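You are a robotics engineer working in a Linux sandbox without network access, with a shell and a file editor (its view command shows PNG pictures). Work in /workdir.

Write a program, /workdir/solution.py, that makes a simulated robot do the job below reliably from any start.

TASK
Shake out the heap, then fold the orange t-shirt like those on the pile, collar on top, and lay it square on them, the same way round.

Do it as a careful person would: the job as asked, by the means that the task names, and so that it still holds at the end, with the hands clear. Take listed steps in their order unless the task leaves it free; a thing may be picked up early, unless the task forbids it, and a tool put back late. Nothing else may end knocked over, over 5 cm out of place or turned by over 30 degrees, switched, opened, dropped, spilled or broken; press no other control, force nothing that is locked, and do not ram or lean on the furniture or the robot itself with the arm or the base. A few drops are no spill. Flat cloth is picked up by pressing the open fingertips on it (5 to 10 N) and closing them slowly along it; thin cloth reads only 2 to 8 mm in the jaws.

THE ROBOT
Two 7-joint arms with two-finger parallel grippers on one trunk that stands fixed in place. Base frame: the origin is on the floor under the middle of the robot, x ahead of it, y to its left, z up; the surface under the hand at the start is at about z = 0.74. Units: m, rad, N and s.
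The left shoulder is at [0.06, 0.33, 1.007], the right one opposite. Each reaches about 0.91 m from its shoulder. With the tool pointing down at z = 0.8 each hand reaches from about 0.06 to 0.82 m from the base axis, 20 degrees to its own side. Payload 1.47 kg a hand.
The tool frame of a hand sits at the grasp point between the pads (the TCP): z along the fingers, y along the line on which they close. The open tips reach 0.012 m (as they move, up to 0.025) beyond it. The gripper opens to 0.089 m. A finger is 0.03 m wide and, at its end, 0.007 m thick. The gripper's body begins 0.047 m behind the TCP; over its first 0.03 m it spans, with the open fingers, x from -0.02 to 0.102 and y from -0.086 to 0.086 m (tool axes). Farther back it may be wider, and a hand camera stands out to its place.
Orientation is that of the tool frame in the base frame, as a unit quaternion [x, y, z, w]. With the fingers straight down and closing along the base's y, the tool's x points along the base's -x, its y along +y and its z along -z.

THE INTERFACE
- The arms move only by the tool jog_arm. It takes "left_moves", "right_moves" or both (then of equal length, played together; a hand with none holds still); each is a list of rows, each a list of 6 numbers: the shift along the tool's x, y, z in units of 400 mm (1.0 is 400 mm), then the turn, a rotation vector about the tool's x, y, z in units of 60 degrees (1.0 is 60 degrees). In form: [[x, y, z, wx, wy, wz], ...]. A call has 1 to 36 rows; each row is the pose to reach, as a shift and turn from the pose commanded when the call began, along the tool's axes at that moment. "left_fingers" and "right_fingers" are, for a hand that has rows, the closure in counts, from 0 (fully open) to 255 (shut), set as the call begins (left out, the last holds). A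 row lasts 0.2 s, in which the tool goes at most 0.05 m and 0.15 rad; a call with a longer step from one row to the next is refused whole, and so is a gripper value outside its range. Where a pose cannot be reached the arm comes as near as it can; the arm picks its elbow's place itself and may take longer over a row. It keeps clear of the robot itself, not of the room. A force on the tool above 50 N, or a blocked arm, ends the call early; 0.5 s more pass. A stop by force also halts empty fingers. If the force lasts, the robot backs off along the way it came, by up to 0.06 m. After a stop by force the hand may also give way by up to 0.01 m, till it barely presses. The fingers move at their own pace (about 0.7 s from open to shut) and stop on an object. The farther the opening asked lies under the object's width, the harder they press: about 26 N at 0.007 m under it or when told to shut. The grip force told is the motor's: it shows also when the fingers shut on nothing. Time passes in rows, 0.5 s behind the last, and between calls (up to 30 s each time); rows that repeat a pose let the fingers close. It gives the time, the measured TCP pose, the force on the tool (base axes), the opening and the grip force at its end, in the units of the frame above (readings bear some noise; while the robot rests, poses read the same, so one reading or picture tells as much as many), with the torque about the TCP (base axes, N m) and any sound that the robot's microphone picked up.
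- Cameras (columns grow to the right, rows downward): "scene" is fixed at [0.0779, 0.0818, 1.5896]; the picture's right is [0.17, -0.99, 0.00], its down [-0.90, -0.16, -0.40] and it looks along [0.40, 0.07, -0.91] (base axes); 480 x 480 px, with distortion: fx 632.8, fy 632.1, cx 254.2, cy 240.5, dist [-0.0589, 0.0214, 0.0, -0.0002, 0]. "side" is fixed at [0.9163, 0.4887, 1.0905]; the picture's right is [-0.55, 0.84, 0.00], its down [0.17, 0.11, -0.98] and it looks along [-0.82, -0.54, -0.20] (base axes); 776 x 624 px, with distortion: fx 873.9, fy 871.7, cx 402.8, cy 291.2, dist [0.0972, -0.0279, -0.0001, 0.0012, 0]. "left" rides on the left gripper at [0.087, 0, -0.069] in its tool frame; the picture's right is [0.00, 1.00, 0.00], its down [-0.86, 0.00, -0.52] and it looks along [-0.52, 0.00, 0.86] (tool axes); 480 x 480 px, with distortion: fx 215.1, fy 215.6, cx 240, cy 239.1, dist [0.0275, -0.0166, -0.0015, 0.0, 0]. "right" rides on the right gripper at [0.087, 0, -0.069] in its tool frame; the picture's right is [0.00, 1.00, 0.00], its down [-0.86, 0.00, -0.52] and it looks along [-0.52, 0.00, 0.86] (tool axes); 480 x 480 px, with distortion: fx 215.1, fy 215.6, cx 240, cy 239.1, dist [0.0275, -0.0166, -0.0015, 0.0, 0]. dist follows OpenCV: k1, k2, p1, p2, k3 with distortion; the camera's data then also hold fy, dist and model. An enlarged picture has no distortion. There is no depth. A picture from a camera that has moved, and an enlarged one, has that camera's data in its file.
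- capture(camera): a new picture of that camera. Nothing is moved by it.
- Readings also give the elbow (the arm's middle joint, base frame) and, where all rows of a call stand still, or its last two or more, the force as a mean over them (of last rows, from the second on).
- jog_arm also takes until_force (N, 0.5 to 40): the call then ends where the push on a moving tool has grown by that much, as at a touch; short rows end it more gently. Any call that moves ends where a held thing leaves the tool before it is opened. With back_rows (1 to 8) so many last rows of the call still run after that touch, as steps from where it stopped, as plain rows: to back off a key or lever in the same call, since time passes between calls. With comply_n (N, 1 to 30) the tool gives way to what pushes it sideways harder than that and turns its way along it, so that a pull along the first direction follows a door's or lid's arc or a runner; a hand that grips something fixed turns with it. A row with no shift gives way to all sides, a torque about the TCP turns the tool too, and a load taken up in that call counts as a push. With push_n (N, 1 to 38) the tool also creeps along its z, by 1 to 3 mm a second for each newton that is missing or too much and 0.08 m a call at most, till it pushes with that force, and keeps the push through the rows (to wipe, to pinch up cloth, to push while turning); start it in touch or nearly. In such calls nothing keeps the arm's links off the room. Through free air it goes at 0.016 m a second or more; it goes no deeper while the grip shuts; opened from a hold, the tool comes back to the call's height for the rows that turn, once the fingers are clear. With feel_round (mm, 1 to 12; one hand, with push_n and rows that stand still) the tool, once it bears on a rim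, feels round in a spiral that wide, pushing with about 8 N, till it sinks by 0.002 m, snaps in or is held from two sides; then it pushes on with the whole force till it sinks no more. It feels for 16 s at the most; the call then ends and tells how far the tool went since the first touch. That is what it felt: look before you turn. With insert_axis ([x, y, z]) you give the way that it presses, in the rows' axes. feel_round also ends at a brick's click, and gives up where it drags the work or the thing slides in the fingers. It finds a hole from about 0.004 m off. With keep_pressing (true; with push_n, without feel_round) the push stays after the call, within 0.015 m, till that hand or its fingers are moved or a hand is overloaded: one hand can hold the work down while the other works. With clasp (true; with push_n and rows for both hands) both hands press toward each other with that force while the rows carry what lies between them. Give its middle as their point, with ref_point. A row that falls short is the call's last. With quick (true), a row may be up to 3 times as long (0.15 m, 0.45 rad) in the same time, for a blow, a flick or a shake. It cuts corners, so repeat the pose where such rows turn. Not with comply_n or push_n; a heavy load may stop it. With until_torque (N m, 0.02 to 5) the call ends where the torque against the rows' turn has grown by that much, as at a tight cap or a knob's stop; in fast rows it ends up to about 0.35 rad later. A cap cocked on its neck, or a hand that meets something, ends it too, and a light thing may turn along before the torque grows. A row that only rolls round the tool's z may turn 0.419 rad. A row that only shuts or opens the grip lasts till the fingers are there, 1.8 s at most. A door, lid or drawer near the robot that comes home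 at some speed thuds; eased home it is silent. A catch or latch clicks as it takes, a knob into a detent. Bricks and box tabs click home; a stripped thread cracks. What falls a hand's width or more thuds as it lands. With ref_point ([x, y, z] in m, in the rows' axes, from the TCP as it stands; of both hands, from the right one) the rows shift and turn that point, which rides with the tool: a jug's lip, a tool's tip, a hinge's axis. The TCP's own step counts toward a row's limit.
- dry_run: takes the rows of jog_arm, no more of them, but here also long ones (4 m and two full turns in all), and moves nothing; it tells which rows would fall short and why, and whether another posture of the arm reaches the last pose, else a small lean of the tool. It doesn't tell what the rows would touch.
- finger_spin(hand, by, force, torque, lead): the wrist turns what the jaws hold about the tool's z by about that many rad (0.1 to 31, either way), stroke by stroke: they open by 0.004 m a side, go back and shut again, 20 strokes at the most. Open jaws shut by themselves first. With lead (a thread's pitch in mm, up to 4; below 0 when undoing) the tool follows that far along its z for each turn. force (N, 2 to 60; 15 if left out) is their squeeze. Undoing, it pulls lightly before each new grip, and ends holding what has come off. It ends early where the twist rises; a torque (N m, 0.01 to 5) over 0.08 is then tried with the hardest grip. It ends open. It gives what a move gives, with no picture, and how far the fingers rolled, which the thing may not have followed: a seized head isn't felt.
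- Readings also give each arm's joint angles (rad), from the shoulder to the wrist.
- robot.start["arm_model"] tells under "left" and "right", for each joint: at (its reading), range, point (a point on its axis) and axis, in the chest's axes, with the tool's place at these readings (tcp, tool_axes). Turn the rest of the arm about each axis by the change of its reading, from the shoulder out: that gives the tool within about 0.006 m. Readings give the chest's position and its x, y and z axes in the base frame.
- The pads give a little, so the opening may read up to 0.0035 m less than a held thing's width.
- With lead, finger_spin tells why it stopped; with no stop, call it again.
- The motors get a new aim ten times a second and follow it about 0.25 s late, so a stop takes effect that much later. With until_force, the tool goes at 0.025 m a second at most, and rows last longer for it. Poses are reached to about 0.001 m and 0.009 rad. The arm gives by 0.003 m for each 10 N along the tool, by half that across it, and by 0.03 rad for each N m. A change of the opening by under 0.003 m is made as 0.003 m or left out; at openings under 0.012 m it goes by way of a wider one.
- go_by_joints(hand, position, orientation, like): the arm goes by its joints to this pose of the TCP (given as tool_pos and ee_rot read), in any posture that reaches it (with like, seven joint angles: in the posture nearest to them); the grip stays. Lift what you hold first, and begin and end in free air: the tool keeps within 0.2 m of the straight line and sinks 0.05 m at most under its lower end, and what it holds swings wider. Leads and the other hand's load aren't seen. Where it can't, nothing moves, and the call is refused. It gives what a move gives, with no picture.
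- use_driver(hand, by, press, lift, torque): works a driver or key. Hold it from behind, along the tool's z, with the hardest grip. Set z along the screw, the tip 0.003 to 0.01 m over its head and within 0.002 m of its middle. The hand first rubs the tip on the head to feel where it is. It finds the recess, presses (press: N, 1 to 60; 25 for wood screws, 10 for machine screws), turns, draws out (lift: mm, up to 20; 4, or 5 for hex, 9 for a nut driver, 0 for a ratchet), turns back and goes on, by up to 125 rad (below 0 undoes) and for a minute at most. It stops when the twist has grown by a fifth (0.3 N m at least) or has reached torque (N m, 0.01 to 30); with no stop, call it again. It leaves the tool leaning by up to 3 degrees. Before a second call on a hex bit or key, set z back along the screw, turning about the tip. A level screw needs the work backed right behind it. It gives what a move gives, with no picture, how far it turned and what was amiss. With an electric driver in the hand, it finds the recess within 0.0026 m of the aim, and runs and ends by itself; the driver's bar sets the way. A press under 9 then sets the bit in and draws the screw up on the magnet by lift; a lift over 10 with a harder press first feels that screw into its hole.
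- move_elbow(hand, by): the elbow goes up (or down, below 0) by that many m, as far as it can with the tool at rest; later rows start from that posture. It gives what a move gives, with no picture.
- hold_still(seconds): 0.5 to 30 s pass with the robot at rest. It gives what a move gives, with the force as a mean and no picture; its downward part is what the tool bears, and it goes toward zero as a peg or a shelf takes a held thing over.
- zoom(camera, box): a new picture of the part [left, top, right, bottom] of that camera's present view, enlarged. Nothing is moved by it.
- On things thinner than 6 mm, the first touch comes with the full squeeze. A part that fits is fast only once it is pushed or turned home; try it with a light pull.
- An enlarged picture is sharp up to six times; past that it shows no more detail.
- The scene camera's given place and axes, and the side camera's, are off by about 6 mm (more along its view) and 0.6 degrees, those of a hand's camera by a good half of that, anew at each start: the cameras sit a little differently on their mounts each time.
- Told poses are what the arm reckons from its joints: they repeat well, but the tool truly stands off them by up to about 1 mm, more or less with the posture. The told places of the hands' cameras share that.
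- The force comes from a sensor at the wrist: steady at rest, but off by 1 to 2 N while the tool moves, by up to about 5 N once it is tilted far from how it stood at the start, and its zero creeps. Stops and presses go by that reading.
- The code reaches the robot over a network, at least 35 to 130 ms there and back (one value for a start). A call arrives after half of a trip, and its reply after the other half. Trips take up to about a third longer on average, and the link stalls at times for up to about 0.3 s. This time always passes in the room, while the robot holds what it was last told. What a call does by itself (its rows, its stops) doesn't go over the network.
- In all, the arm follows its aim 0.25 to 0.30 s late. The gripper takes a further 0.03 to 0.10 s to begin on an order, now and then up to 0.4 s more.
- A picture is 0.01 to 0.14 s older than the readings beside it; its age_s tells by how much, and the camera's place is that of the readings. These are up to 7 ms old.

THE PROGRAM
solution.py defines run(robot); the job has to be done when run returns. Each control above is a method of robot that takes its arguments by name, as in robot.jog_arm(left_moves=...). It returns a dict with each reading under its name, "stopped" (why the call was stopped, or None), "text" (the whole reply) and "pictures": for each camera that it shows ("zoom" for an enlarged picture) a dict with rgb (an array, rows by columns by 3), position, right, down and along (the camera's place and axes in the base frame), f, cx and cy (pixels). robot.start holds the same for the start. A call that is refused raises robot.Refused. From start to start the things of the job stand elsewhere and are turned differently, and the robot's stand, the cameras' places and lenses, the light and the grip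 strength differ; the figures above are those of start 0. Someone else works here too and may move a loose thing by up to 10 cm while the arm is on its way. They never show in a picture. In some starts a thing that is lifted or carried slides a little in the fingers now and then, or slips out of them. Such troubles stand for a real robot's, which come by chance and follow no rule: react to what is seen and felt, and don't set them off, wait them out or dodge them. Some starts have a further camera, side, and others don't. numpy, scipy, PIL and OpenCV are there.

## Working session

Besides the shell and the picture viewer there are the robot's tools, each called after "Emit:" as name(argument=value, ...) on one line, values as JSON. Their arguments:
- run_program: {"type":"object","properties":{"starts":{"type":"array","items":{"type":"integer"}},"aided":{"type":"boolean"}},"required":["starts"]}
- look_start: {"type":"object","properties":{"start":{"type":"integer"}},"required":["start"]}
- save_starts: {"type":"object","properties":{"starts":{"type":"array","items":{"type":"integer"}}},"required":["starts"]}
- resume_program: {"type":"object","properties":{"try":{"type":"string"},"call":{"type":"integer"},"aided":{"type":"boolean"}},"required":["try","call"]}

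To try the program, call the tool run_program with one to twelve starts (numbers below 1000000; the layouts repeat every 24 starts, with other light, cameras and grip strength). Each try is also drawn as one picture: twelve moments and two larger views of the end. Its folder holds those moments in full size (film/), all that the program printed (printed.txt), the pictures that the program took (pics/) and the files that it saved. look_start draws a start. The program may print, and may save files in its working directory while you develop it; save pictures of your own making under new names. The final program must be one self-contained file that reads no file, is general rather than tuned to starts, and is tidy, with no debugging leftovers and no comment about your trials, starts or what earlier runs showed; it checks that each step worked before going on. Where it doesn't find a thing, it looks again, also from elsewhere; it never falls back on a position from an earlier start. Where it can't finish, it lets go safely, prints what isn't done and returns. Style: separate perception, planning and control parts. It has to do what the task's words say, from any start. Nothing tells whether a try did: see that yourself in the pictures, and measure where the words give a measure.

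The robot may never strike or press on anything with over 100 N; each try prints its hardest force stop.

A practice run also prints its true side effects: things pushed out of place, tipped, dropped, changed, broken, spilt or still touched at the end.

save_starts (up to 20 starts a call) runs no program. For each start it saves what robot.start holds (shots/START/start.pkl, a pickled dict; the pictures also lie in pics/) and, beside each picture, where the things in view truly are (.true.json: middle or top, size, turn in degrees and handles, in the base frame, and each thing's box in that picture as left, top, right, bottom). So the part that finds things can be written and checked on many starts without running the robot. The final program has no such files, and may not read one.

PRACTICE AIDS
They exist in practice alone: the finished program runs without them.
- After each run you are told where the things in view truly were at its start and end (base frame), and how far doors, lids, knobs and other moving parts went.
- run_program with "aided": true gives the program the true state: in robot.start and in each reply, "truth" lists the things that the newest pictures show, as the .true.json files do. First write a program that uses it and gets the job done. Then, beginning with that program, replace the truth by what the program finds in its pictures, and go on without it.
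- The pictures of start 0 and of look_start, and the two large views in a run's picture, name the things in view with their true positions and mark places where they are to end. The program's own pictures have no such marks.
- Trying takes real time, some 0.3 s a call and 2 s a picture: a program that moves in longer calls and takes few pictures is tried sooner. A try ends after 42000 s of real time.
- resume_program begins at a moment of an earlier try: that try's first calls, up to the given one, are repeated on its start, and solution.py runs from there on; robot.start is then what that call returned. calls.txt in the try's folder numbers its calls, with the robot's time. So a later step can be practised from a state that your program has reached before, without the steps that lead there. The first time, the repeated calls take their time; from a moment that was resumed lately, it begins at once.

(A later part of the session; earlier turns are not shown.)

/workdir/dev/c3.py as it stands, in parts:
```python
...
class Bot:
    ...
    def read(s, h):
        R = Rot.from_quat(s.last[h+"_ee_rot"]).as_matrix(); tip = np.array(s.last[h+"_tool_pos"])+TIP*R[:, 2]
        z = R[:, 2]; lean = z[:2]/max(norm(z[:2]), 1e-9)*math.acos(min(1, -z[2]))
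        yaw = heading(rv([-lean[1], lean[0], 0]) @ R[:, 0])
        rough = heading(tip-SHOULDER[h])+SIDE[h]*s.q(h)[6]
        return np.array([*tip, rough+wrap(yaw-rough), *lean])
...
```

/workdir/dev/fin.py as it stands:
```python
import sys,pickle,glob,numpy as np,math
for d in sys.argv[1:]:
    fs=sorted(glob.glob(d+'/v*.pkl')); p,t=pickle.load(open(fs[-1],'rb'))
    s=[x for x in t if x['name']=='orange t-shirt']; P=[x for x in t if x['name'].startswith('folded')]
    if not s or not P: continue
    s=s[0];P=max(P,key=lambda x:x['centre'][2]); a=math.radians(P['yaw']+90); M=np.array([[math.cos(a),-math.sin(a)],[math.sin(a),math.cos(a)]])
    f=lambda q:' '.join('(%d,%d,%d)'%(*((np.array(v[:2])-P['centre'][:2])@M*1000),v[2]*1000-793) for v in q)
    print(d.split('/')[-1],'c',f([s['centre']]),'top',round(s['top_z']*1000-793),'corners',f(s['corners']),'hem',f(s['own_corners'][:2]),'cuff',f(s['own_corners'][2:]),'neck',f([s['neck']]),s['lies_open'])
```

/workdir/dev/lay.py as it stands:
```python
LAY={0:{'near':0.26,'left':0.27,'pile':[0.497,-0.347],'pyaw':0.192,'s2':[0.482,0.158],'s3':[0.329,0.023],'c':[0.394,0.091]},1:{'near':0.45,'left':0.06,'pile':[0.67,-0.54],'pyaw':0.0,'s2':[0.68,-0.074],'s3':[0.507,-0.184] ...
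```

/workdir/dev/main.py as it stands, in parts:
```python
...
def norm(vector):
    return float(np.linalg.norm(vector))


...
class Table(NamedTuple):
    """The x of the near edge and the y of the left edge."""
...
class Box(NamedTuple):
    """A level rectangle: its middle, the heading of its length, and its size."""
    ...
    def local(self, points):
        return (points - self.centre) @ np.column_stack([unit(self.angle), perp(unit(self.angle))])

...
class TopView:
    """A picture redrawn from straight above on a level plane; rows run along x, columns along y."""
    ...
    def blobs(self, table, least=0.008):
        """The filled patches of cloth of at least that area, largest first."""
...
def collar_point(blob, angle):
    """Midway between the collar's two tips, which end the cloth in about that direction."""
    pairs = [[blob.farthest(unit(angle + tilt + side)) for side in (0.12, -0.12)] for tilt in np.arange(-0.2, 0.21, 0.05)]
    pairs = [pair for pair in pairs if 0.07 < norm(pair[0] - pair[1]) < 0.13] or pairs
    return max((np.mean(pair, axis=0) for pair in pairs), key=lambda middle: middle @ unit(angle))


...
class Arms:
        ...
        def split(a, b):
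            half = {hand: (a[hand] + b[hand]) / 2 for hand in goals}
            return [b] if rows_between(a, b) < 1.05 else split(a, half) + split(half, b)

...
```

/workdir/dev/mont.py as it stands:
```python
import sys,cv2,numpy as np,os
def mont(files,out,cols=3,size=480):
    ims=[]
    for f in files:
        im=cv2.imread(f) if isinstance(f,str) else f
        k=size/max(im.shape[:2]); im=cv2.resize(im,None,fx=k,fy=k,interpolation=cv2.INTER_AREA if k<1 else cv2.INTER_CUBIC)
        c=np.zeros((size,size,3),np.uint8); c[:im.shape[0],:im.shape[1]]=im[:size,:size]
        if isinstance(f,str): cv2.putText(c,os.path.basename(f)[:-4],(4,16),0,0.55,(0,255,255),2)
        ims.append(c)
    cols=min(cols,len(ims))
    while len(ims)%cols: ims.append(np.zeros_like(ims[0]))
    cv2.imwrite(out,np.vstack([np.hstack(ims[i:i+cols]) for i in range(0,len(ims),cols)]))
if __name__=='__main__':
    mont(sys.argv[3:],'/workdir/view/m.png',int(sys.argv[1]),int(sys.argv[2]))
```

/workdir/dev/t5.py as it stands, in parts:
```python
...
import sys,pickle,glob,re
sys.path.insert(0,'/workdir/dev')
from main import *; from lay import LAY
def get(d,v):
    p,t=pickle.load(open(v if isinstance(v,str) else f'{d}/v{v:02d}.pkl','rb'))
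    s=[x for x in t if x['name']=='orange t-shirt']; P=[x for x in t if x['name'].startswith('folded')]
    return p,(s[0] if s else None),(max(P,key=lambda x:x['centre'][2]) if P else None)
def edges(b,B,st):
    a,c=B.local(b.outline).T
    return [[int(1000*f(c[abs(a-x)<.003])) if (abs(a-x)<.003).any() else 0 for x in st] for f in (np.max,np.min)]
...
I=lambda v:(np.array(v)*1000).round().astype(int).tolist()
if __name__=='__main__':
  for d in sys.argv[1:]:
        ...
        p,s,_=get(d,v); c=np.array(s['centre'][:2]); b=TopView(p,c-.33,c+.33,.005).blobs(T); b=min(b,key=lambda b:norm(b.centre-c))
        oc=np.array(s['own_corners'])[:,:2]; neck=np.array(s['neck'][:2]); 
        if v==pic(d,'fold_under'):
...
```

```bash
cd /workdir && python3 dev/ov.py 5 380 0.17 $(for s in 24 26 28 29 30 31 32 38 40 46; do v=$(grep -m1 -o "PIC v[0-9]* lay_on_pile/cloth_on_pile" runs/021_start$s/log.txt | cut -d' ' -f2); echo runs/021_start$s/$v.pkl; done); python3 dev/fin.py runs/021_start{24,26,28,29,31,32,38,46}; for s in 25 43; do tail -8 runs/021_start$s/log.txt | cut -c1-220; ls -la runs/021_start$s | tail -5; done
```

```text
021_start24 c (-15,4,16) top 42 corners (89,-72,15) (81,91,11) (-119,72,14) (-107,-77,23) hem (68,17,29) (61,-21,24) cuff (7,44,24) (29,-26,20) neck (91,3,2) 0.25
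021_start26 c (-17,2,16) top 42 corners (86,84,13) (-116,72,18) (-103,-75,25) (91,-71,27) hem (84,42,7) (74,-30,14) cuff (27,47,19) (0,-20,10) neck (96,-5,4) 0.25
021_start28 c (-11,0,16) top 43 corners (86,-81,7) (89,83,30) (-106,75,19) (-109,-75,22) hem (87,36,12) (71,-16,15) cuff (25,40,19) (30,-22,24) neck (94,1,2) 0.25
021_start29 c (-13,2,17) top 47 corners (88,-85,17) (90,83,17) (-113,68,27) (-115,-66,13) hem (87,67,8) (74,-22,9) cuff (27,-4,18) (1,3,23) neck (94,-8,2) 0.26
021_start31 c (-11,5,17) top 43 corners (80,103,8) (-118,63,16) (-106,-76,21) (91,-73,16) hem (85,56,2) (82,-42,10) cuff (34,39,27) (28,-40,12) neck (91,11,4) 0.25
021_start32 c (-15,3,19) top 46 corners (92,-63,23) (91,82,9) (-116,73,18) (-103,-74,8) hem (79,2,8) (67,-12,33) cuff (8,27,16) (9,0,23) neck (88,15,4) 0.23
021_start38 c (-11,1,14) top 41 corners (94,79,35) (-106,77,20) (-106,-80,12) (93,-81,11) hem (87,45,2) (84,-33,9) cuff (20,39,13) (36,-58,13) neck (100,-3,2) 0.26
021_start46 c (-10,3,15) top 39 corners (77,110,9) (-103,81,21) (-107,-72,23) (84,-97,30) hem (96,58,2) (66,-32,29) cuff (32,29,18) (41,-14,8) neck (96,-6,8) 0.27
122 t201 lay_on_pile/slide_pile/see_pile/cloth_on_pile/look/move  |L [0.443, 0.125, 1.063] F[0.0, 0.0, -0.0] g19.6 q3 0.5 q7 0.4 |R [0.489, -0.294, 1.153] F[1.0, -0.0, -0.0] g88.3 q3 -0.6 q7 0.4
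123 t203 lay_on_pile/slide_pile/see_pile/cloth_on_pile/look/right_elbows go_by_joints |R [0.49, -0.295, 1.153] F[1.0, -1.0, 0.0] g88.3 q3 0.0 q7 0.1
124 PIC v15 lay_on_pile/slide_pile/see_pile/cloth_on_pile/look [('orange t-shirt', [0.67, -0.066, 0.751], ''), ('folded orange t-shirt', [0.609, -0.287, 0.783], [0.189, 0.229, 0.021]), ('folded orange t-shirt', [0.607, -
125 t206 lay_on_pile/take/move  |L [0.638, 0.072, 0.962] F[0.0, 0.0, -1.0] g19.6 q3 0.4 q7 1.9 |R [0.64, -0.191, 0.962] F[0.0, -0.0, 1.0] g88.3 q3 0.0 q7 1.5
126 PIC v16 lay_on_pile/take/check_unmoved [('orange t-shirt', [0.67, -0.066, 0.751], ''), ('folded orange t-shirt', [0.609, -0.287, 0.783], [0.189, 0.229, 0.021]), ('folded orange t-shirt', [0.607, -0.29, 0.762], [0.189
  = orange_area 0.0 []
127 t209 lay_on_pile/take/pinch/move  |L [0.638, -0.018, 0.838] F[0.0, 0.0, -1.0] g51.7 q3 0.4 q7 2.0 |R [0.64, -0.102, 0.837] F[-0.0, 0.0, 1.0] g52.4 q3 0.1 q7 1.5
128 t210 lay_on_pile/take/pinch/move  |L [0.639, -0.018, 0.77] F[-0.0, 0.0, 2.0] g51.7 q3 0.3 q7 1.9 |R [0.64, -0.101, 0.769] F[-1.0, 1.0, 5.0] g52.8 q3 0.1 q7 1.5
-rw-r--r--   1 agent agent 692569 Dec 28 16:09 v12.pkl
-rw-r--r--   1 agent agent 692149 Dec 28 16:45 v13.pkl
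-rw-r--r--   1 agent agent 692569 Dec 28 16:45 v14.pkl
-rw-r--r--   1 agent agent 692569 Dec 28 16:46 v15.pkl
-rw-r--r--   1 agent agent 692569 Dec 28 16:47 v16.pkl
  = plan_site Site(sideways=array([0.617     , 0.10922058]), flat=array([0.437     , 0.02922058]), strip=0.0) [('box', [0.634, -0.363], [0.309, 0.221, 0.182])]
  = find_hem ('box', [0.421, 0.023], [0.007, 0.0, 0.305]) []
  = flat_shirt ('box', [0.63, 0.024], [-0.016, 0.418, 0.305]) []
79 t148 fold_left/fold_under/take/move  |L [0.652, 0.396, 0.962] F[-0.0, 0.0, 0.0] g42.1 q3 -0.5 q7 -0.3 |R [0.453, 0.011, 0.964] F[0.0, 0.0, 0.0] g41.8 q3 -0.1 q7 0.7
80 PIC v14 fold_left/fold_under/take/check_unmoved [('orange t-shirt', [0.622, 0.028, 0.745], '')]
  = orange_area 0.0 []
81 t150 fold_left/fold_under/take/pinch_in_line/pinch/move  |R [0.453, 0.101, 0.834] F[0.0, 0.0, 1.0] g41.8 q3 -0.0 q7 0.8
82 t152 fold_left/fold_under/take/pinch_in_line/pinch/move  |R [0.454, 0.101, 0.767] F[-1.0, -1.0, 5.0] g39.2 q3 -0.0 q7 0.8
-rw-r--r--   1 agent agent 692569 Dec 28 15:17 v10.pkl
-rw-r--r--   1 agent agent 692149 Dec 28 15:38 v11.pkl
-rw-r--r--   1 agent agent 692569 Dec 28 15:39 v12.pkl
-rw-r--r--   1 agent agent 692149 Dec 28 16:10 v13.pkl
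-rw-r--r--   1 agent agent 692149 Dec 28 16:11 v14.pkl
```

View /workdir/view/m.png

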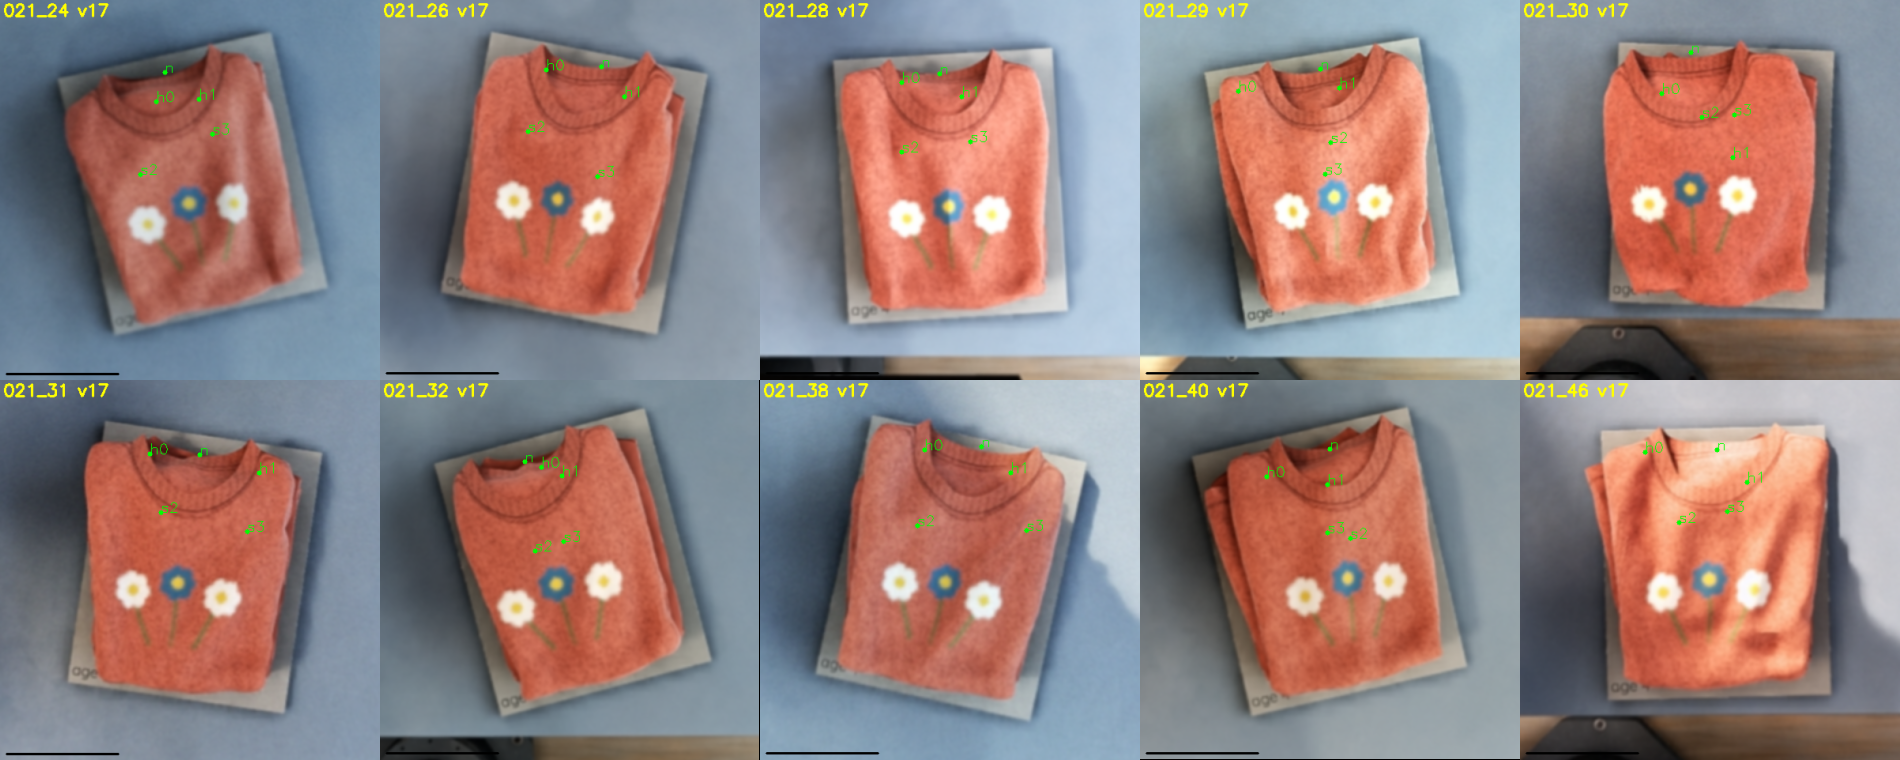

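```bash
cd /workdir && cat > dev/t7.py <<'E'
import sys,re,pickle
sys.path.insert(0,'/workdir/dev')
from main import *; from lay import LAY
from t5 import get,edges,I
def pics(d,key):
    return [int(re.search(r'v(\d\d)',l).group(1)) for l in open(d+'/log.txt') if 'PIC' in l and key in l]
if __name__=='__main__':
  for d in sys.argv[1:]:
    n=int(d.split('start')[1])%24; L=LAY[n]; T=Table(L['near'],L['left'])
    v=pics(d,' lay_on_pile/cloth_on_pile')
    if not v: continue
    p,s,P=get(d,v[0]); c=np.array(P['centre'][:2]); B=Box(c,math.radians(P['yaw']+90),.218,.18)
    b=min(TopView(p,c-.33,c+.33,.068).blobs(T),key=lambda b:norm(b.centre-c)); e=edges(b,B,(-.09,-.03,.03,.07))
    loc=B.local(b.outline)
    m=re.search(r"lies_neatly (\w+) \[\('box', \[(.*?)\], \[(.*?)\]",open(d+'/log.txt').read())
    S=Box(np.array(eval(m.group(2))),*eval(m.group(3)))
    print(d[-2:],m.group(1),'L',e[0],'R',e[1],'len',I([loc[:,0].min(),loc[:,0].max()]),'collar',I(B.local(collar_point(b,B.angle))),'neck',I(B.local(np.array(s['neck'][:2]))),'seenpile',I(B.local(S.centre)),round(S.angle-B.angle,3),'ptp',I(np.ptp(S.local(b.outline),axis=0)))
    print('     corners',[I(B.local(np.array(q[:2]))) for q in s['corners']],'hem',[I(B.local(np.array(q[:2]))) for q in s['own_corners']],round(s['top_z']*1000-793))
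E
python3 dev/t7.py runs/021_start*; python3 - <<'E'
import pickle
p,t=pickle.load(open('/workdir/runs/021_start24/v17.pkl','rb'))
for x in t: print(x)
E
```

```text
24 True L [80, 87, 98, 98] R [-77, -78, -78, -81] len [-123, 103] collar [101, 6] neck [92, 2] seenpile [-1, 1] 0.02 ptp [225, 183]
     corners [[89, -73], [84, 92], [-119, 75], [-109, -75]] hem [[68, 16], [62, -21], [8, 44], [29, -26]] 42
26 True L [85, 90, 97, 93] R [-78, -82, -84, -84] len [-125, 115] collar [110, 1] neck [97, -7] seenpile [-4, 0] 0.002 ptp [240, 183]
     corners [[87, 82], [-116, 74], [-106, -74], [89, -74]] hem [[85, 41], [74, -32], [28, 48], [0, -20]] 42
28 True L [79, 84, 88, 91] R [-79, -82, -89, -86] len [-119, 109] collar [108, 1] neck [93, 1] seenpile [2, 1] 0.014 ptp [228, 182]
     corners [[86, -82], [89, 83], [-106, 76], [-110, -74]] hem [[88, 36], [71, -17], [26, 40], [31, -22]] 43
29 True L [80, 92, 95, 94] R [-77, -81, -93, -95] len [-120, 107] collar [107, -11] neck [94, -8] seenpile [-2, 1] 0.005 ptp [227, 192]
     corners [[88, -87], [91, 83], [-114, 69], [-116, -67]] hem [[87, 68], [74, -22], [27, -6], [1, 4]] 47
30 False L [86, 99, 104, 101] R [-80, -83, -84, -83] len [-125, 112] collar [106, 34] neck [101, 30] seenpile [-2, 0] 0.017 ptp [236, 189]
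     corners [[98, -60], [81, 105], [-117, 72], [-111, -80]] hem [[63, 54], [8, -12], [43, 18], [46, -11]] 52
31 True L [83, 93, 105, 110] R [-77, -79, -80, -80] len [-122, 109] collar [104, 15] neck [91, 12] seenpile [1, 0] 0.026 ptp [229, 192]
     corners [[80, 103], [-119, 63], [-107, -76], [91, -73]] hem [[86, 57], [83, -43], [35, 39], [29, -39]] 43
32 True L [76, 81, 89, 86] R [-83, -85, -86, -85] len [-120, 109] collar [106, 16] neck [89, 15] seenpile [-2, 0] 0.024 ptp [228, 176]
     corners [[94, -63], [93, 83], [-115, 72], [-102, -76]] hem [[80, 2], [68, -13], [9, 27], [10, 0]] 46
38 True L [83, 92, 100, 95] R [-76, -80, -81, -81] len [-119, 111] collar [110, -1] neck [101, -3] seenpile [-3, 3] 0.014 ptp [231, 184]
     corners [[95, 79], [-107, 77], [-107, -80], [92, -82]] hem [[87, 46], [84, -33], [19, 39], [36, -58]] 42
40 False L [76, 84, 93, 94] R [-84, -93, -98, -99] len [-121, 109] collar [107, -30] neck [90, -27] seenpile [-1, 2] 0.03 ptp [230, 195]
     corners [[88, -91], [75, 93], [-105, 73], [-112, -75]] hem [[78, 33], [60, -18], [8, -28], [18, -8]] 46
46 True L [84, 92, 101, 109] R [-82, -90, -99, -102] len [-117, 117] collar [116, -6] neck [97, -6] seenpile [4, 3] 0.004 ptp [234, 216]
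     corners [[84, -98], [78, 111], [-103, 83], [-108, -71]] hem [[97, 59], [67, -32], [33, 30], [42, -13]] 40
{'name': 'orange t-shirt', 'centre': [0.467, -0.292, 0.809], 'corners': [[0.586, -0.344, 0.808], [0.544, -0.185, 0.804], [0.35, -0.247, 0.808], [0.394, -0.391, 0.816]], 'top_z': 0.835, 'own_corners': [[0.546, -0.262, 0.822], [0.548, -0.3, 0.817], [0.481, -0.248, 0.817], [0.517, -0.312, 0.813]], 'lies_open': 0.25, 'neck': [0.572, -0.27, 0.795]}
{'name': 'folded orange t-shirt', 'centre': [0.483, -0.293, 0.783], 'size': [0.189, 0.229, 0.021], 'yaw': -77.0, 'tilt': 0, 'foot_top_z': [0.773, 0.793]}
{'name': 'folded orange t-shirt', 'centre': [0.481, -0.297, 0.762], 'size': [0.189, 0.229, 0.021], 'yaw': -79.0, 'tilt': 0, 'foot_top_z': [0.752, 0.773]}
{'name': 'pile board', 'centre': [0.478, -0.296, 0.746], 'size': [0.22, 0.265, 0.012], 'yaw': -78.0, 'tilt': 0, 'foot_top_z': [0.74, 0.752]}
```

```bash
cd /workdir && python3 dev/ov.py 5 380 0.26 $(for v in 09 11 13; do for s in 30 40 31 32 28; do echo runs/021_start$s/v$v.pkl; done; done)
```

```text
(no output)
```

View /workdir/view/m.png

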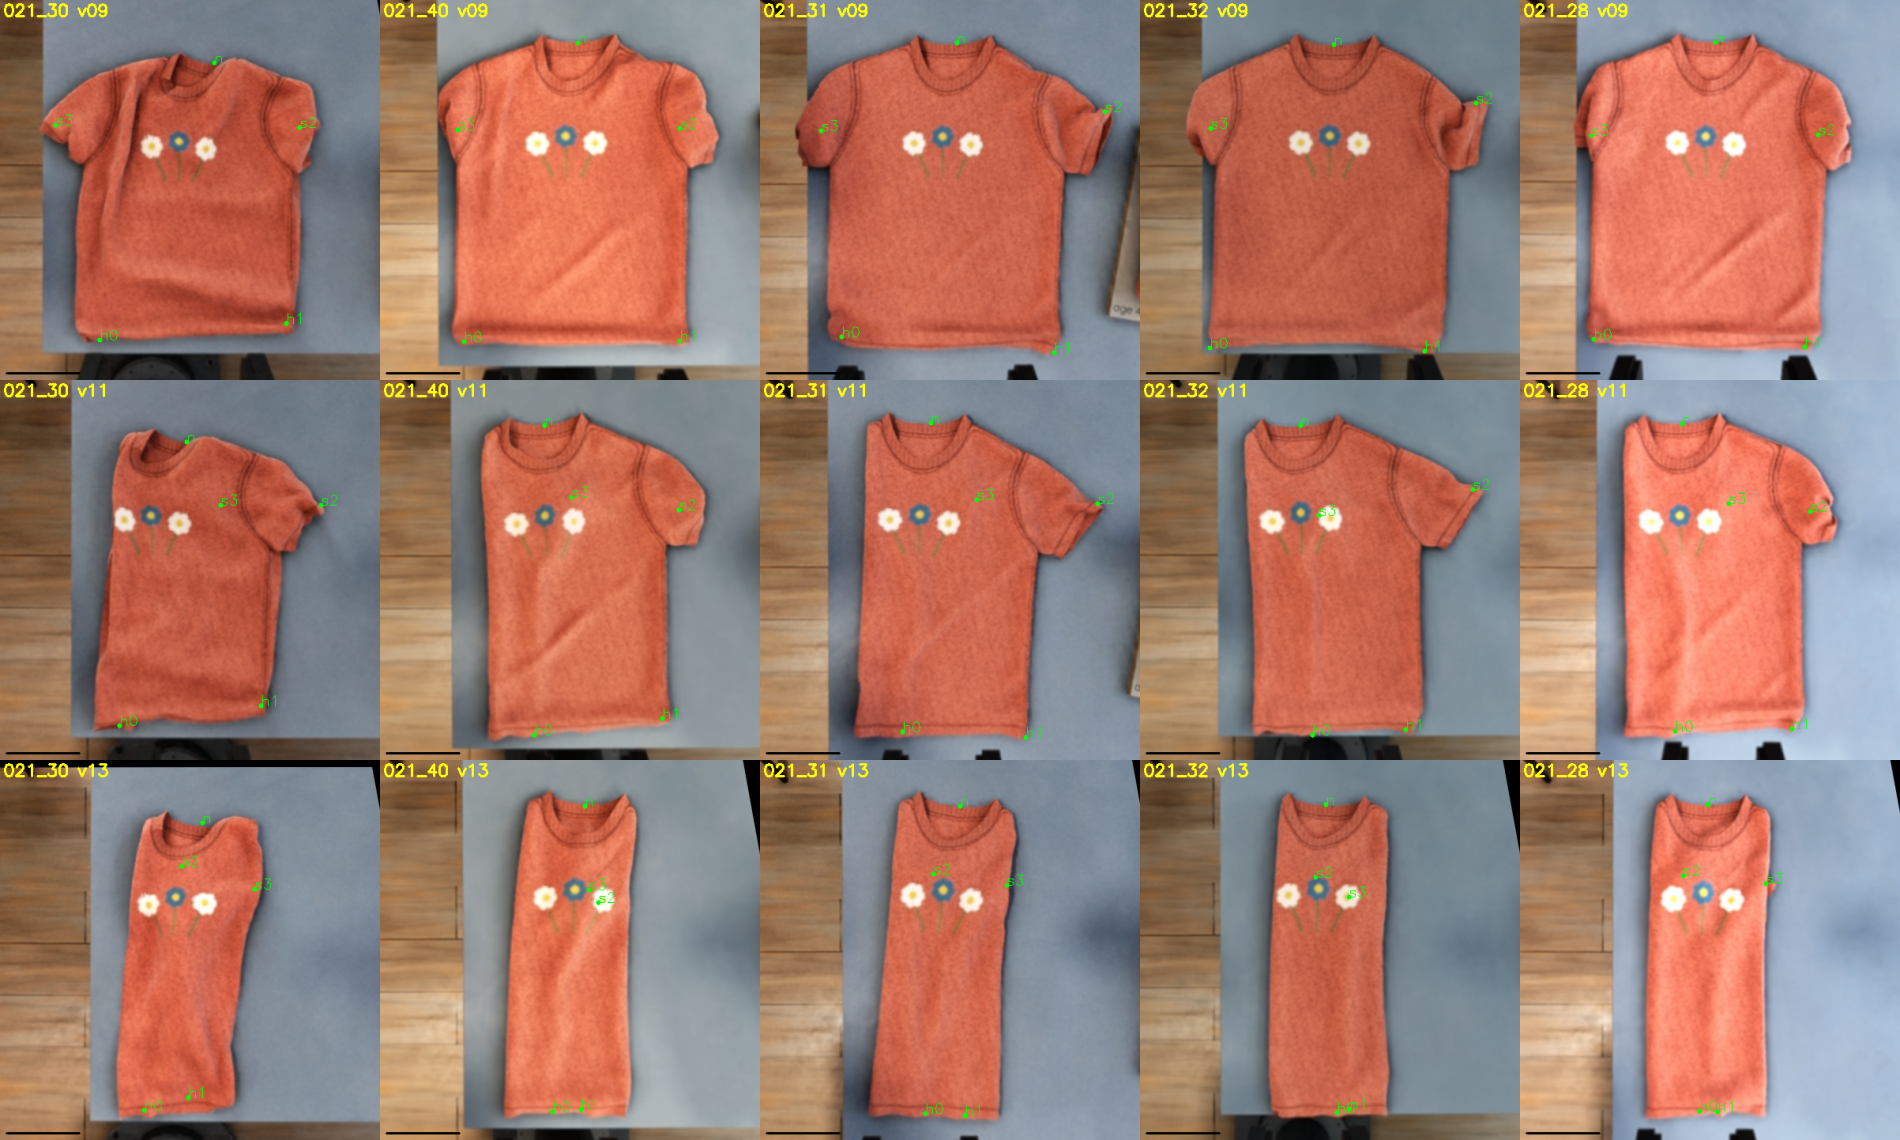

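```bash
cd /workdir && for s in 30 40 32; do echo == $s; awk '/PIC v07/,/PIC v09/' runs/021_start$s/log.txt | grep -v STOP | cut -c1-200; done; ls runs/021_start30 | head -30 | tr '\n' ' '; python3 -c "
import sys; sys.path.insert(0,'dev')
from lay import LAY
for n in LAY: print(n,LAY[n])"
```

```text
== 30
36 PIC v07 see_shirt/look [('orange t-shirt', [0.621, -0.197, 0.751], '')]
  = plan_site Site(sideways=array([ 0.62, -0.02]), flat=array([ 0.44 , -0.063]), strip=0.0) [('box', [0.575, -0.484], [-0.036, 0.217, 0.179])]
  = find_hem ('box', [0.639, -0.044], [-1.65, 0.0, 0.303]) []
37 t72 shake_by_hem/take/move  |L [0.636, 0.226, 0.962] F[-0.0, 0.0, -0.0] g59.6 q3 -0.1 q7 -0.7 |R [0.51, -0.152, 0.964] F[-0.0, 0.0, 0.0] g60.3 q3 -0.1 q7 0.5
38 PIC v08 shake_by_hem/take/check_unmoved [('orange t-shirt', [0.621, -0.197, 0.751], ''), ('folded orange t-shirt', [0.578, -0.486, 0.783], [0.189, 0.229, 0.021]), ('folded orange t-shirt', [0.575, 
  = orange_area 1.6e-05 []
39 t74 shake_by_hem/take/pinch_in_line/pinch/move  |R [0.51, -0.062, 0.834] F[0.0, -0.0, 0.0] g32.6 q3 -0.1 q7 0.6
40 t76 shake_by_hem/take/pinch_in_line/pinch/move  |R [0.511, -0.062, 0.768] F[-0.0, -1.0, 5.0] g32.6 q3 -0.1 q7 0.6
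41 t81 shake_by_hem/take/pinch_in_line/pinch  |R [0.511, -0.062, 0.767] F[-1.0, -1.0, 5.0] g4.1 q3 -0.1 q7 0.6
42 t83 shake_by_hem/take/pinch_in_line/move  |R [0.51, -0.073, 0.773] F[0.0, -0.0, 0.0] g2.2 q3 0.3 q7 -0.2
43 t86 shake_by_hem/take/pinch_in_line/pinch/move  |L [0.756, -0.074, 0.839] F[0.0, 0.0, -0.0] g31.4 q3 -0.1 q7 -0.1
44 t88 shake_by_hem/take/pinch_in_line/pinch/move  |L [0.756, -0.075, 0.771] F[-0.0, -0.0, 3.0] g31.4 q3 -0.1 q7 -0.1
45 t90 shake_by_hem/take/pinch_in_line/pinch  |L [0.756, -0.075, 0.77] F[-0.0, -1.0, 3.0] g1.9 q3 -0.1 q7 -0.1
46 t95 shake_by_hem/move  |L [0.488, 0.065, 1.241] F[0.0, 0.0, -1.0] g1.9 q3 -0.4 q7 1.9 |R [0.49, -0.191, 1.242] F[-1.0, 1.0, 0.0] g2.2 q3 0.3 q7 -1.2
49 t97 shake_by_hem/shake/move  |L [0.488, 0.075, 1.241] F[0.0, -1.0, -1.0] g1.9 q3 -0.4 q7 1.9 |R [0.49, -0.201, 1.241] F[-1.0, 2.0, -0.0] g2.2 q3 0.2 q7 -1.3
52 t100 shake_by_hem/shake  |L [0.488, 0.074, 1.24] F[0.0, -1.0, -1.0] g1.9 q3 -0.3 q7 1.9 |R [0.491, -0.202, 1.24] F[-1.0, 2.0, -0.0] g2.2 q3 0.2 q7 -1.3
  = shake 0.1380667035029987 []
55 t106 shake_by_hem/move  |L [0.441, 0.076, 0.775] F[0.0, -1.0, 0.0] g1.9 q3 -0.4 q7 1.5 |R [0.439, -0.203, 0.775] F[0.0, 1.0, 0.0] g2.2 q3 0.3 q7 -1.2
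58 t109 shake_by_hem/release  |L [0.44, 0.076, 0.776] F[0.0, 0.0, -0.0] g42.2 q3 -0.4 q7 1.5 |R [0.439, -0.204, 0.776] F[0.0, 0.0, 0.0] g41.4 q3 0.3 q7 -1.2
59 t112 see_shirt/look/move  |L [0.487, 0.358, 1.065] F[0.0, 0.0, -0.0] g42.2 q3 -0.8 q7 0.2 |R [0.534, -0.063, 1.153] F[-0.0, 0.0, 0.0] g41.4 q3 0.5 q7 0.6
60 t114 see_shirt/look/right_elbows go_by_joints |L [0.488, 0.357, 1.064] F[0.0, 0.0, -0.0] g42.2 q3 -0.0 q7 -0.1
61 PIC v09 see_shirt/look [('orange t-shirt', [0.631, -0.086, 0.748], '')]
== 40
33 PIC v07 see_shirt/look [('orange t-shirt', [0.579, -0.113, 0.753], '')]
  = plan_site Site(sideways=array([0.54      , 0.07082797]), flat=array([ 0.3  , -0.015]), strip=0.0) [('box', [0.497, -0.402], [0.287, 0.222, 0.185])]
  = find_hem ('box', [0.567, 0.053], [-1.502, 0.0, 0.307]) []
34 t58 shake_by_hem/take/move  |L [0.58, 0.338, 0.965] F[-0.0, 0.0, 0.0] g59.5 q3 -0.2 q7 0.0 |R [0.438, -0.071, 0.966] F[-0.0, -1.0, 0.0] g60.0 q3 -0.3 q7 0.5
35 PIC v08 shake_by_hem/take/check_unmoved [('orange t-shirt', [0.579, -0.113, 0.753], ''), ('folded orange t-shirt', [0.497, -0.404, 0.783], [0.189, 0.229, 0.021]), ('folded orange t-shirt', [0.496, 
  = orange_area 0.0 []
36 t61 shake_by_hem/take/pinch_in_line/pinch/move  |R [0.438, 0.018, 0.837] F[-0.0, -0.0, -0.0] g31.9 q3 -0.3 q7 0.6
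37 t62 shake_by_hem/take/pinch_in_line/pinch/move  |R [0.44, 0.018, 0.768] F[-0.0, -1.0, 4.0] g31.9 q3 -0.2 q7 0.5
38 t68 shake_by_hem/take/pinch_in_line/pinch  |R [0.44, 0.019, 0.769] F[-1.0, 0.0, 4.0] g4.3 q3 -0.2 q7 0.5
39 t69 shake_by_hem/take/pinch_in_line/move  |R [0.438, 0.006, 0.775] F[-1.0, -0.0, -0.0] g4.0 q3 0.2 q7 -0.4
40 t72 shake_by_hem/take/pinch_in_line/pinch/move  |L [0.699, 0.038, 0.836] F[-0.0, -0.0, 0.0] g31.6 q3 -0.0 q7 0.5
41 t73 shake_by_hem/take/pinch_in_line/pinch/move  |L [0.699, 0.038, 0.768] F[-1.0, -0.0, 3.0] g31.6 q3 -0.0 q7 0.5
42 t75 shake_by_hem/take/pinch_in_line/pinch  |L [0.7, 0.038, 0.768] F[-1.0, 0.0, 4.0] g4.0 q3 -0.0 q7 0.5
43 t81 shake_by_hem/move  |L [0.489, 0.115, 1.241] F[-0.0, 0.0, -0.0] g3.6 q3 -0.1 q7 2.2 |R [0.49, -0.145, 1.242] F[-0.0, 0.0, -0.0] g4.0 q3 0.1 q7 -1.1
46 t82 shake_by_hem/shake/move  |L [0.488, 0.125, 1.241] F[0.0, -2.0, 0.0] g3.6 q3 -0.2 q7 2.2 |R [0.49, -0.155, 1.242] F[-1.0, 1.0, -1.0] g4.0 q3 0.1 q7 -1.1
49 t84 shake_by_hem/shake  |L [0.489, 0.124, 1.241] F[0.0, -1.0, -1.0] g3.6 q3 -0.1 q7 2.2 |R [0.49, -0.155, 1.241] F[-0.0, 1.0, -2.0] g4.0 q3 0.1 q7 -1.1
  = shake 0.1397073768870506 []
52 t89 shake_by_hem/move  |L [0.3, 0.123, 0.775] F[-0.0, -1.0, 0.0] g3.6 q3 -0.2 q7 2.3 |R [0.299, -0.154, 0.778] F[-1.0, 1.0, -0.0] g3.6 q3 0.1 q7 -1.0
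55 t90 shake_by_hem/release  |L [0.301, 0.124, 0.776] F[-0.0, -0.0, -0.0] g41.5 q3 -0.2 q7 2.3 |R [0.299, -0.154, 0.777] F[-1.0, -0.0, 0.0] g41.5 q3 0.1 q7 -1.0
56 t94 see_shirt/look/move  |L [0.418, 0.405, 1.064] F[-0.0, -0.0, 0.0] g41.5 q3 -0.8 q7 0.4 |R [0.393, -0.015, 1.155] F[-0.0, 0.0, 0.0] g41.5 q3 0.6 q7 0.8
57 t96 see_shirt/look/right_elbows go_by_joints |L [0.418, 0.404, 1.064] F[-0.0, -0.0, 0.0] g41.5 q3 -0.0 q7 -0.2
58 PIC v09 see_shirt/look [('orange t-shirt', [0.493, -0.015, 0.746], '')]
== 32
36 PIC v07 see_shirt/look [('orange t-shirt', [0.528, -0.185, 0.751], '')]
  = plan_site Site(sideways=array([0.54      , 0.00325394]), flat=array([ 0.338, -0.06 ]), strip=0.0) [('box', [0.533, -0.471], [0.331, 0.22, 0.182])]
  = find_hem ('box', [0.526, -0.007], [-1.568, 0.0, 0.305]) []
37 t74 shake_by_hem/take/move  |L [0.537, 0.268, 0.963] F[-0.0, -0.0, 0.0] g59.6 q3 -0.9 q7 0.1 |R [0.397, -0.125, 0.964] F[-0.0, -0.0, 0.0] g60.4 q3 -0.4 q7 0.6
38 PIC v08 shake_by_hem/take/check_unmoved [('orange t-shirt', [0.528, -0.185, 0.751], ''), ('folded orange t-shirt', [0.535, -0.471, 0.783], [0.189, 0.229, 0.021]), ('folded orange t-shirt', [0.533, 
  = orange_area 0.0 []
39 t75 shake_by_hem/take/pinch_in_line/pinch/move  |R [0.396, -0.036, 0.835] F[0.0, 0.0, 0.0] g32.4 q3 -0.3 q7 0.7
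40 t77 shake_by_hem/take/pinch_in_line/pinch/move  |R [0.397, -0.035, 0.767] F[-1.0, 0.0, 5.0] g32.4 q3 -0.3 q7 0.6
41 t82 shake_by_hem/take/pinch_in_line/pinch  |R [0.398, -0.035, 0.767] F[1.0, -0.0, 5.0] g4.0 q3 -0.3 q7 0.6
42 t84 shake_by_hem/take/pinch_in_line/move  |R [0.397, -0.047, 0.773] F[-0.0, -0.0, -0.0] g3.6 q3 0.1 q7 -0.5
43 t86 shake_by_hem/take/pinch_in_line/pinch/move  |L [0.657, -0.032, 0.833] F[0.0, 0.0, 0.0] g31.6 q3 -0.6 q7 0.4
44 t88 shake_by_hem/take/pinch_in_line/pinch/move  |L [0.658, -0.032, 0.768] F[-0.0, 0.0, 7.0] g31.6 q3 -0.6 q7 0.3
45 t93 shake_by_hem/take/pinch_in_line/pinch  |L [0.658, -0.032, 0.768] F[-1.0, 0.0, 7.0] g4.4 q3 -0.6 q7 0.3
46 t98 shake_by_hem/move  |L [0.489, 0.068, 1.239] F[-1.0, -0.0, 0.0] g4.0 q3 -1.0 q7 2.5 |R [0.49, -0.19, 1.241] F[0.0, 0.0, 1.0] g3.2 q3 -0.0 q7 -1.1
49 t100 shake_by_hem/shake/move  |L [0.488, 0.078, 1.24] F[0.0, -1.0, 0.0] g4.0 q3 -0.9 q7 2.5 |R [0.489, -0.2, 1.241] F[-0.0, 2.0, 1.0] g3.2 q3 -0.0 q7 -1.1
52 t103 shake_by_hem/shake  |L [0.488, 0.077, 1.24] F[-0.0, -1.0, -0.0] g4.0 q3 -0.9 q7 2.5 |R [0.491, -0.199, 1.239] F[-0.0, 2.0, 1.0] g3.2 q3 -0.0 q7 -1.1
  = shake 0.1390070849543293 []
55 t108 shake_by_hem/move  |L [0.34, 0.08, 0.775] F[0.0, -1.0, 0.0] g4.0 q3 -1.2 q7 1.9 |R [0.338, -0.198, 0.774] F[-0.0, 1.0, 0.0] g3.2 q3 -0.0 q7 -1.1
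58 t111 shake_by_hem/release  |L [0.34, 0.079, 0.775] F[-0.0, 0.0, 0.0] g42.0 q3 -1.2 q7 1.9 |R [0.339, -0.199, 0.776] F[0.0, -0.0, 0.0] g42.0 q3 -0.0 q7 -1.1
59 t114 see_shirt/look/move  |L [0.419, 0.36, 1.064] F[-0.0, 0.0, 0.0] g42.0 q3 -2.7 q7 -0.4 |R [0.432, -0.059, 1.153] F[-0.0, 0.0, 0.0] g42.0 q3 0.4 q7 0.7
60 t118 see_shirt/look/right_elbows go_by_joints |L [0.418, 0.36, 1.064] F[-0.0, 0.0, 0.0] g42.0 q3 -0.0 q7 -0.1
61 PIC v09 see_shirt/look [('orange t-shirt', [0.528, -0.06, 0.745], '')]
calls.txt end_scene.jpg end_side.jpg f020_scene.jpg f020_side.jpg f023_scene.jpg f023_side.jpg f026_scene.jpg f026_side.jpg f029_scene.jpg f029_side.jpg f046_scene.jpg f046_side.jpg f049_scene.jpg f049_side.jpg f052_scene.jpg f052_side.jpg f055_scene.jpg f055_side.jpg f071_scene.jpg f071_side.jpg f074_scene.jpg f074_side.jpg f077_scene.jpg f077_side.jpg f080_scene.jpg f080_side.jpg f083_scene.jpg f083_side.jpg f100_scene.jpg 0 {'near': 0.26, 'left': 0.27, 'pile': [0.497, -0.347], 'pyaw': 0.192, 's2': [0.482, 0.158], 's3': [0.329, 0.023], 'c': [0.394, 0.091]}
1 {'near': 0.45, 'left': 0.06, 'pile': [0.67, -0.54], 'pyaw': 0.0, 's2': [0.68, -0.074], 's3': [0.507, -0.184], 'c': [0.583, -0.126]}
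2 {'near': 0.35, 'left': 0.12, 'pile': [0.553, -0.487], 'pyaw': -0.506, 's2': [0.583, -0.015], 's3': [0.4, -0.107], 'c': [0.481, -0.057]}
3 {'near': 0.3, 'left': 0.11, 'pile': [0.52, -0.49], 'pyaw': 0.0, 's2': [0.596, -0.022], 's3': [0.425, -0.134], 'c': [0.5, -0.076]}
4 {'near': 0.22, 'left': 0.11, 'pile': [0.415, -0.535], 'pyaw': 0.279, 's2': [0.469, -0.023], 's3': [0.31, -0.152], 'c': [0.378, -0.086]}
5 {'near': 0.4, 'left': 0.22, 'pile': [0.62, -0.38], 'pyaw': 0.0, 's2': [0.722, 0.157], 's3': [0.569, 0.022], 'c': [0.634, 0.09]}
6 {'near': 0.4, 'left': 0.12, 'pile': [0.578, -0.485], 'pyaw': -0.035, 's2': [0.655, -0.033], 's3': [0.454, -0.066], 'c': [0.545, -0.043]}
7 {'near': 0.22, 'left': 0.12, 'pile': [0.435, -0.423], 'pyaw': -0.175, 's2': [0.544, -0.047], 's3': [0.341, -0.07], 'c': [0.434, -0.052]}
8 {'near': 0.3, 'left': 0.12, 'pile': [0.52, -0.48], 'pyaw': 0.0, 's2': [0.619, -0.017], 's3': [0.436, -0.107], 'c': [0.517, -0.058]}
9 {'near': 0.26, 'left': 0.16, 'pile': [0.494, -0.485], 'pyaw': -0.052, 's2': [0.514, 0.113], 's3': [0.357, -0.016], 'c': [0.424, 0.049]}
10 {'near': 0.35, 'left': 0.07, 'pile': [0.565, -0.483], 'pyaw': 0.297, 's2': [0.696, -0.024], 's3': [0.537, -0.153], 'c': [0.605, -0.088]}
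11 {'near': 0.4, 'left': 0.12, 'pile': [0.651, -0.478], 'pyaw': -0.297, 's2': [0.698, 0.059], 's3': [0.519, -0.04], 'c': [0.598, 0.012]}
12 {'near': 0.3, 'left': 0.06, 'pile': [0.524, -0.505], 'pyaw': -0.471, 's2': [0.652, -0.015], 's3': [0.463, -0.09], 'c': [0.547, -0.048]}
13 {'near': 0.3, 'left': 0.12, 'pile': [0.551, -0.483], 'pyaw': -0.419, 's2': [0.582, 0.004], 's3': [0.458, -0.158], 'c': [0.509, -0.079]}
14 {'near': 0.31, 'left': 0.11, 'pile': [0.509, -0.467], 'pyaw': -0.297, 's2': [0.57, -0.062], 's3': [0.375, -0.122], 'c': [0.463, -0.087]}
15 {'near': 0.4, 'left': 0.21, 'pile': [0.62, -0.39], 'pyaw': 0.0, 's2': [0.695, 0.151], 's3': [0.562, -0.004], 'c': [0.617, 0.073]}
16 {'near': 0.25, 'left': 0.17, 'pile': [0.497, -0.404], 'pyaw': 0.262, 's2': [0.571, 0.106], 's3': [0.4, -0.006], 'c': [0.475, 0.053]}
17 {'near': 0.3, 'left': 0.01, 'pile': [0.493, -0.583], 'pyaw': -0.105, 's2': [0.538, -0.044], 's3': [0.385, -0.179], 'c': [0.45, -0.111]}
18 {'near': 0.3, 'left': 0.02, 'pile': [0.534, -0.53], 'pyaw': 0.332, 's2': [0.504, -0.077], 's3': [0.329, -0.182], 'c': [0.406, -0.127]}
19 {'near': 0.4, 'left': 0.51, 'pile': [0.622, -0.086], 'pyaw': 0.279, 's2': [0.688, 0.453], 's3': [0.537, 0.316], 'c': [0.601, 0.385]}
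20 {'near': 0.25, 'left': 0.04, 'pile': [0.435, -0.588], 'pyaw': 0.279, 's2': [0.503, -0.1], 's3': [0.31, -0.168], 'c': [0.396, -0.129]}
21 {'near': 0.35, 'left': 0.01, 'pile': [0.601, -0.629], 'pyaw': 0.035, 's2': [0.573, -0.076], 's3': [0.398, -0.18], 'c': [0.475, -0.125]}
22 {'near': 0.4, 'left': 0.06, 'pile': [0.63, -0.511], 'pyaw': -0.14, 's2': [0.726, -0.092], 's3': [0.541, -0.178], 'c': [0.623, -0.131]}
23 {'near': 0.25, 'left': 0.06, 'pile': [0.567, -0.474], 'pyaw': 0.105, 's2': [0.463, -0.039], 's3': [0.318, -0.184], 'c': [0.379, -0.111]}
```

```bash
cd /workdir && python3 dev/ov.py 4 400 0.26 runs/021_start{30,40,32,28}/v07.pkl && cp view/m.png view/a.png && python3 - <<'E'
import sys,glob,cv2,numpy as np
sys.path.insert(0,'/workdir/dev')
from mont import mont
fs=[]
for s,ns in ((30,(46,52,55)),(40,(43,49,52))):
    for n in ns[1:]:
        for c in ('scene','side'):
            g=glob.glob(f'/workdir/runs/021_start{s}/f{n:03d}_{c}.jpg')
            fs+=g
print(fs)
mont(fs,'/workdir/view/b.png',4,400)
a=cv2.imread('/workdir/view/a.png');b=cv2.imread('/workdir/view/b.png')
cv2.imwrite('/workdir/view/m.png',np.vstack([a,b]))
E
```

```text
['/workdir/runs/021_start30/f052_scene.jpg', '/workdir/runs/021_start30/f052_side.jpg', '/workdir/runs/021_start30/f055_scene.jpg', '/workdir/runs/021_start30/f055_side.jpg', '/workdir/runs/021_start40/f049_scene.jpg', '/workdir/runs/021_start40/f049_side.jpg', '/workdir/runs/021_start40/f052_scene.jpg', '/workdir/runs/021_start40/f052_side.jpg']
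```

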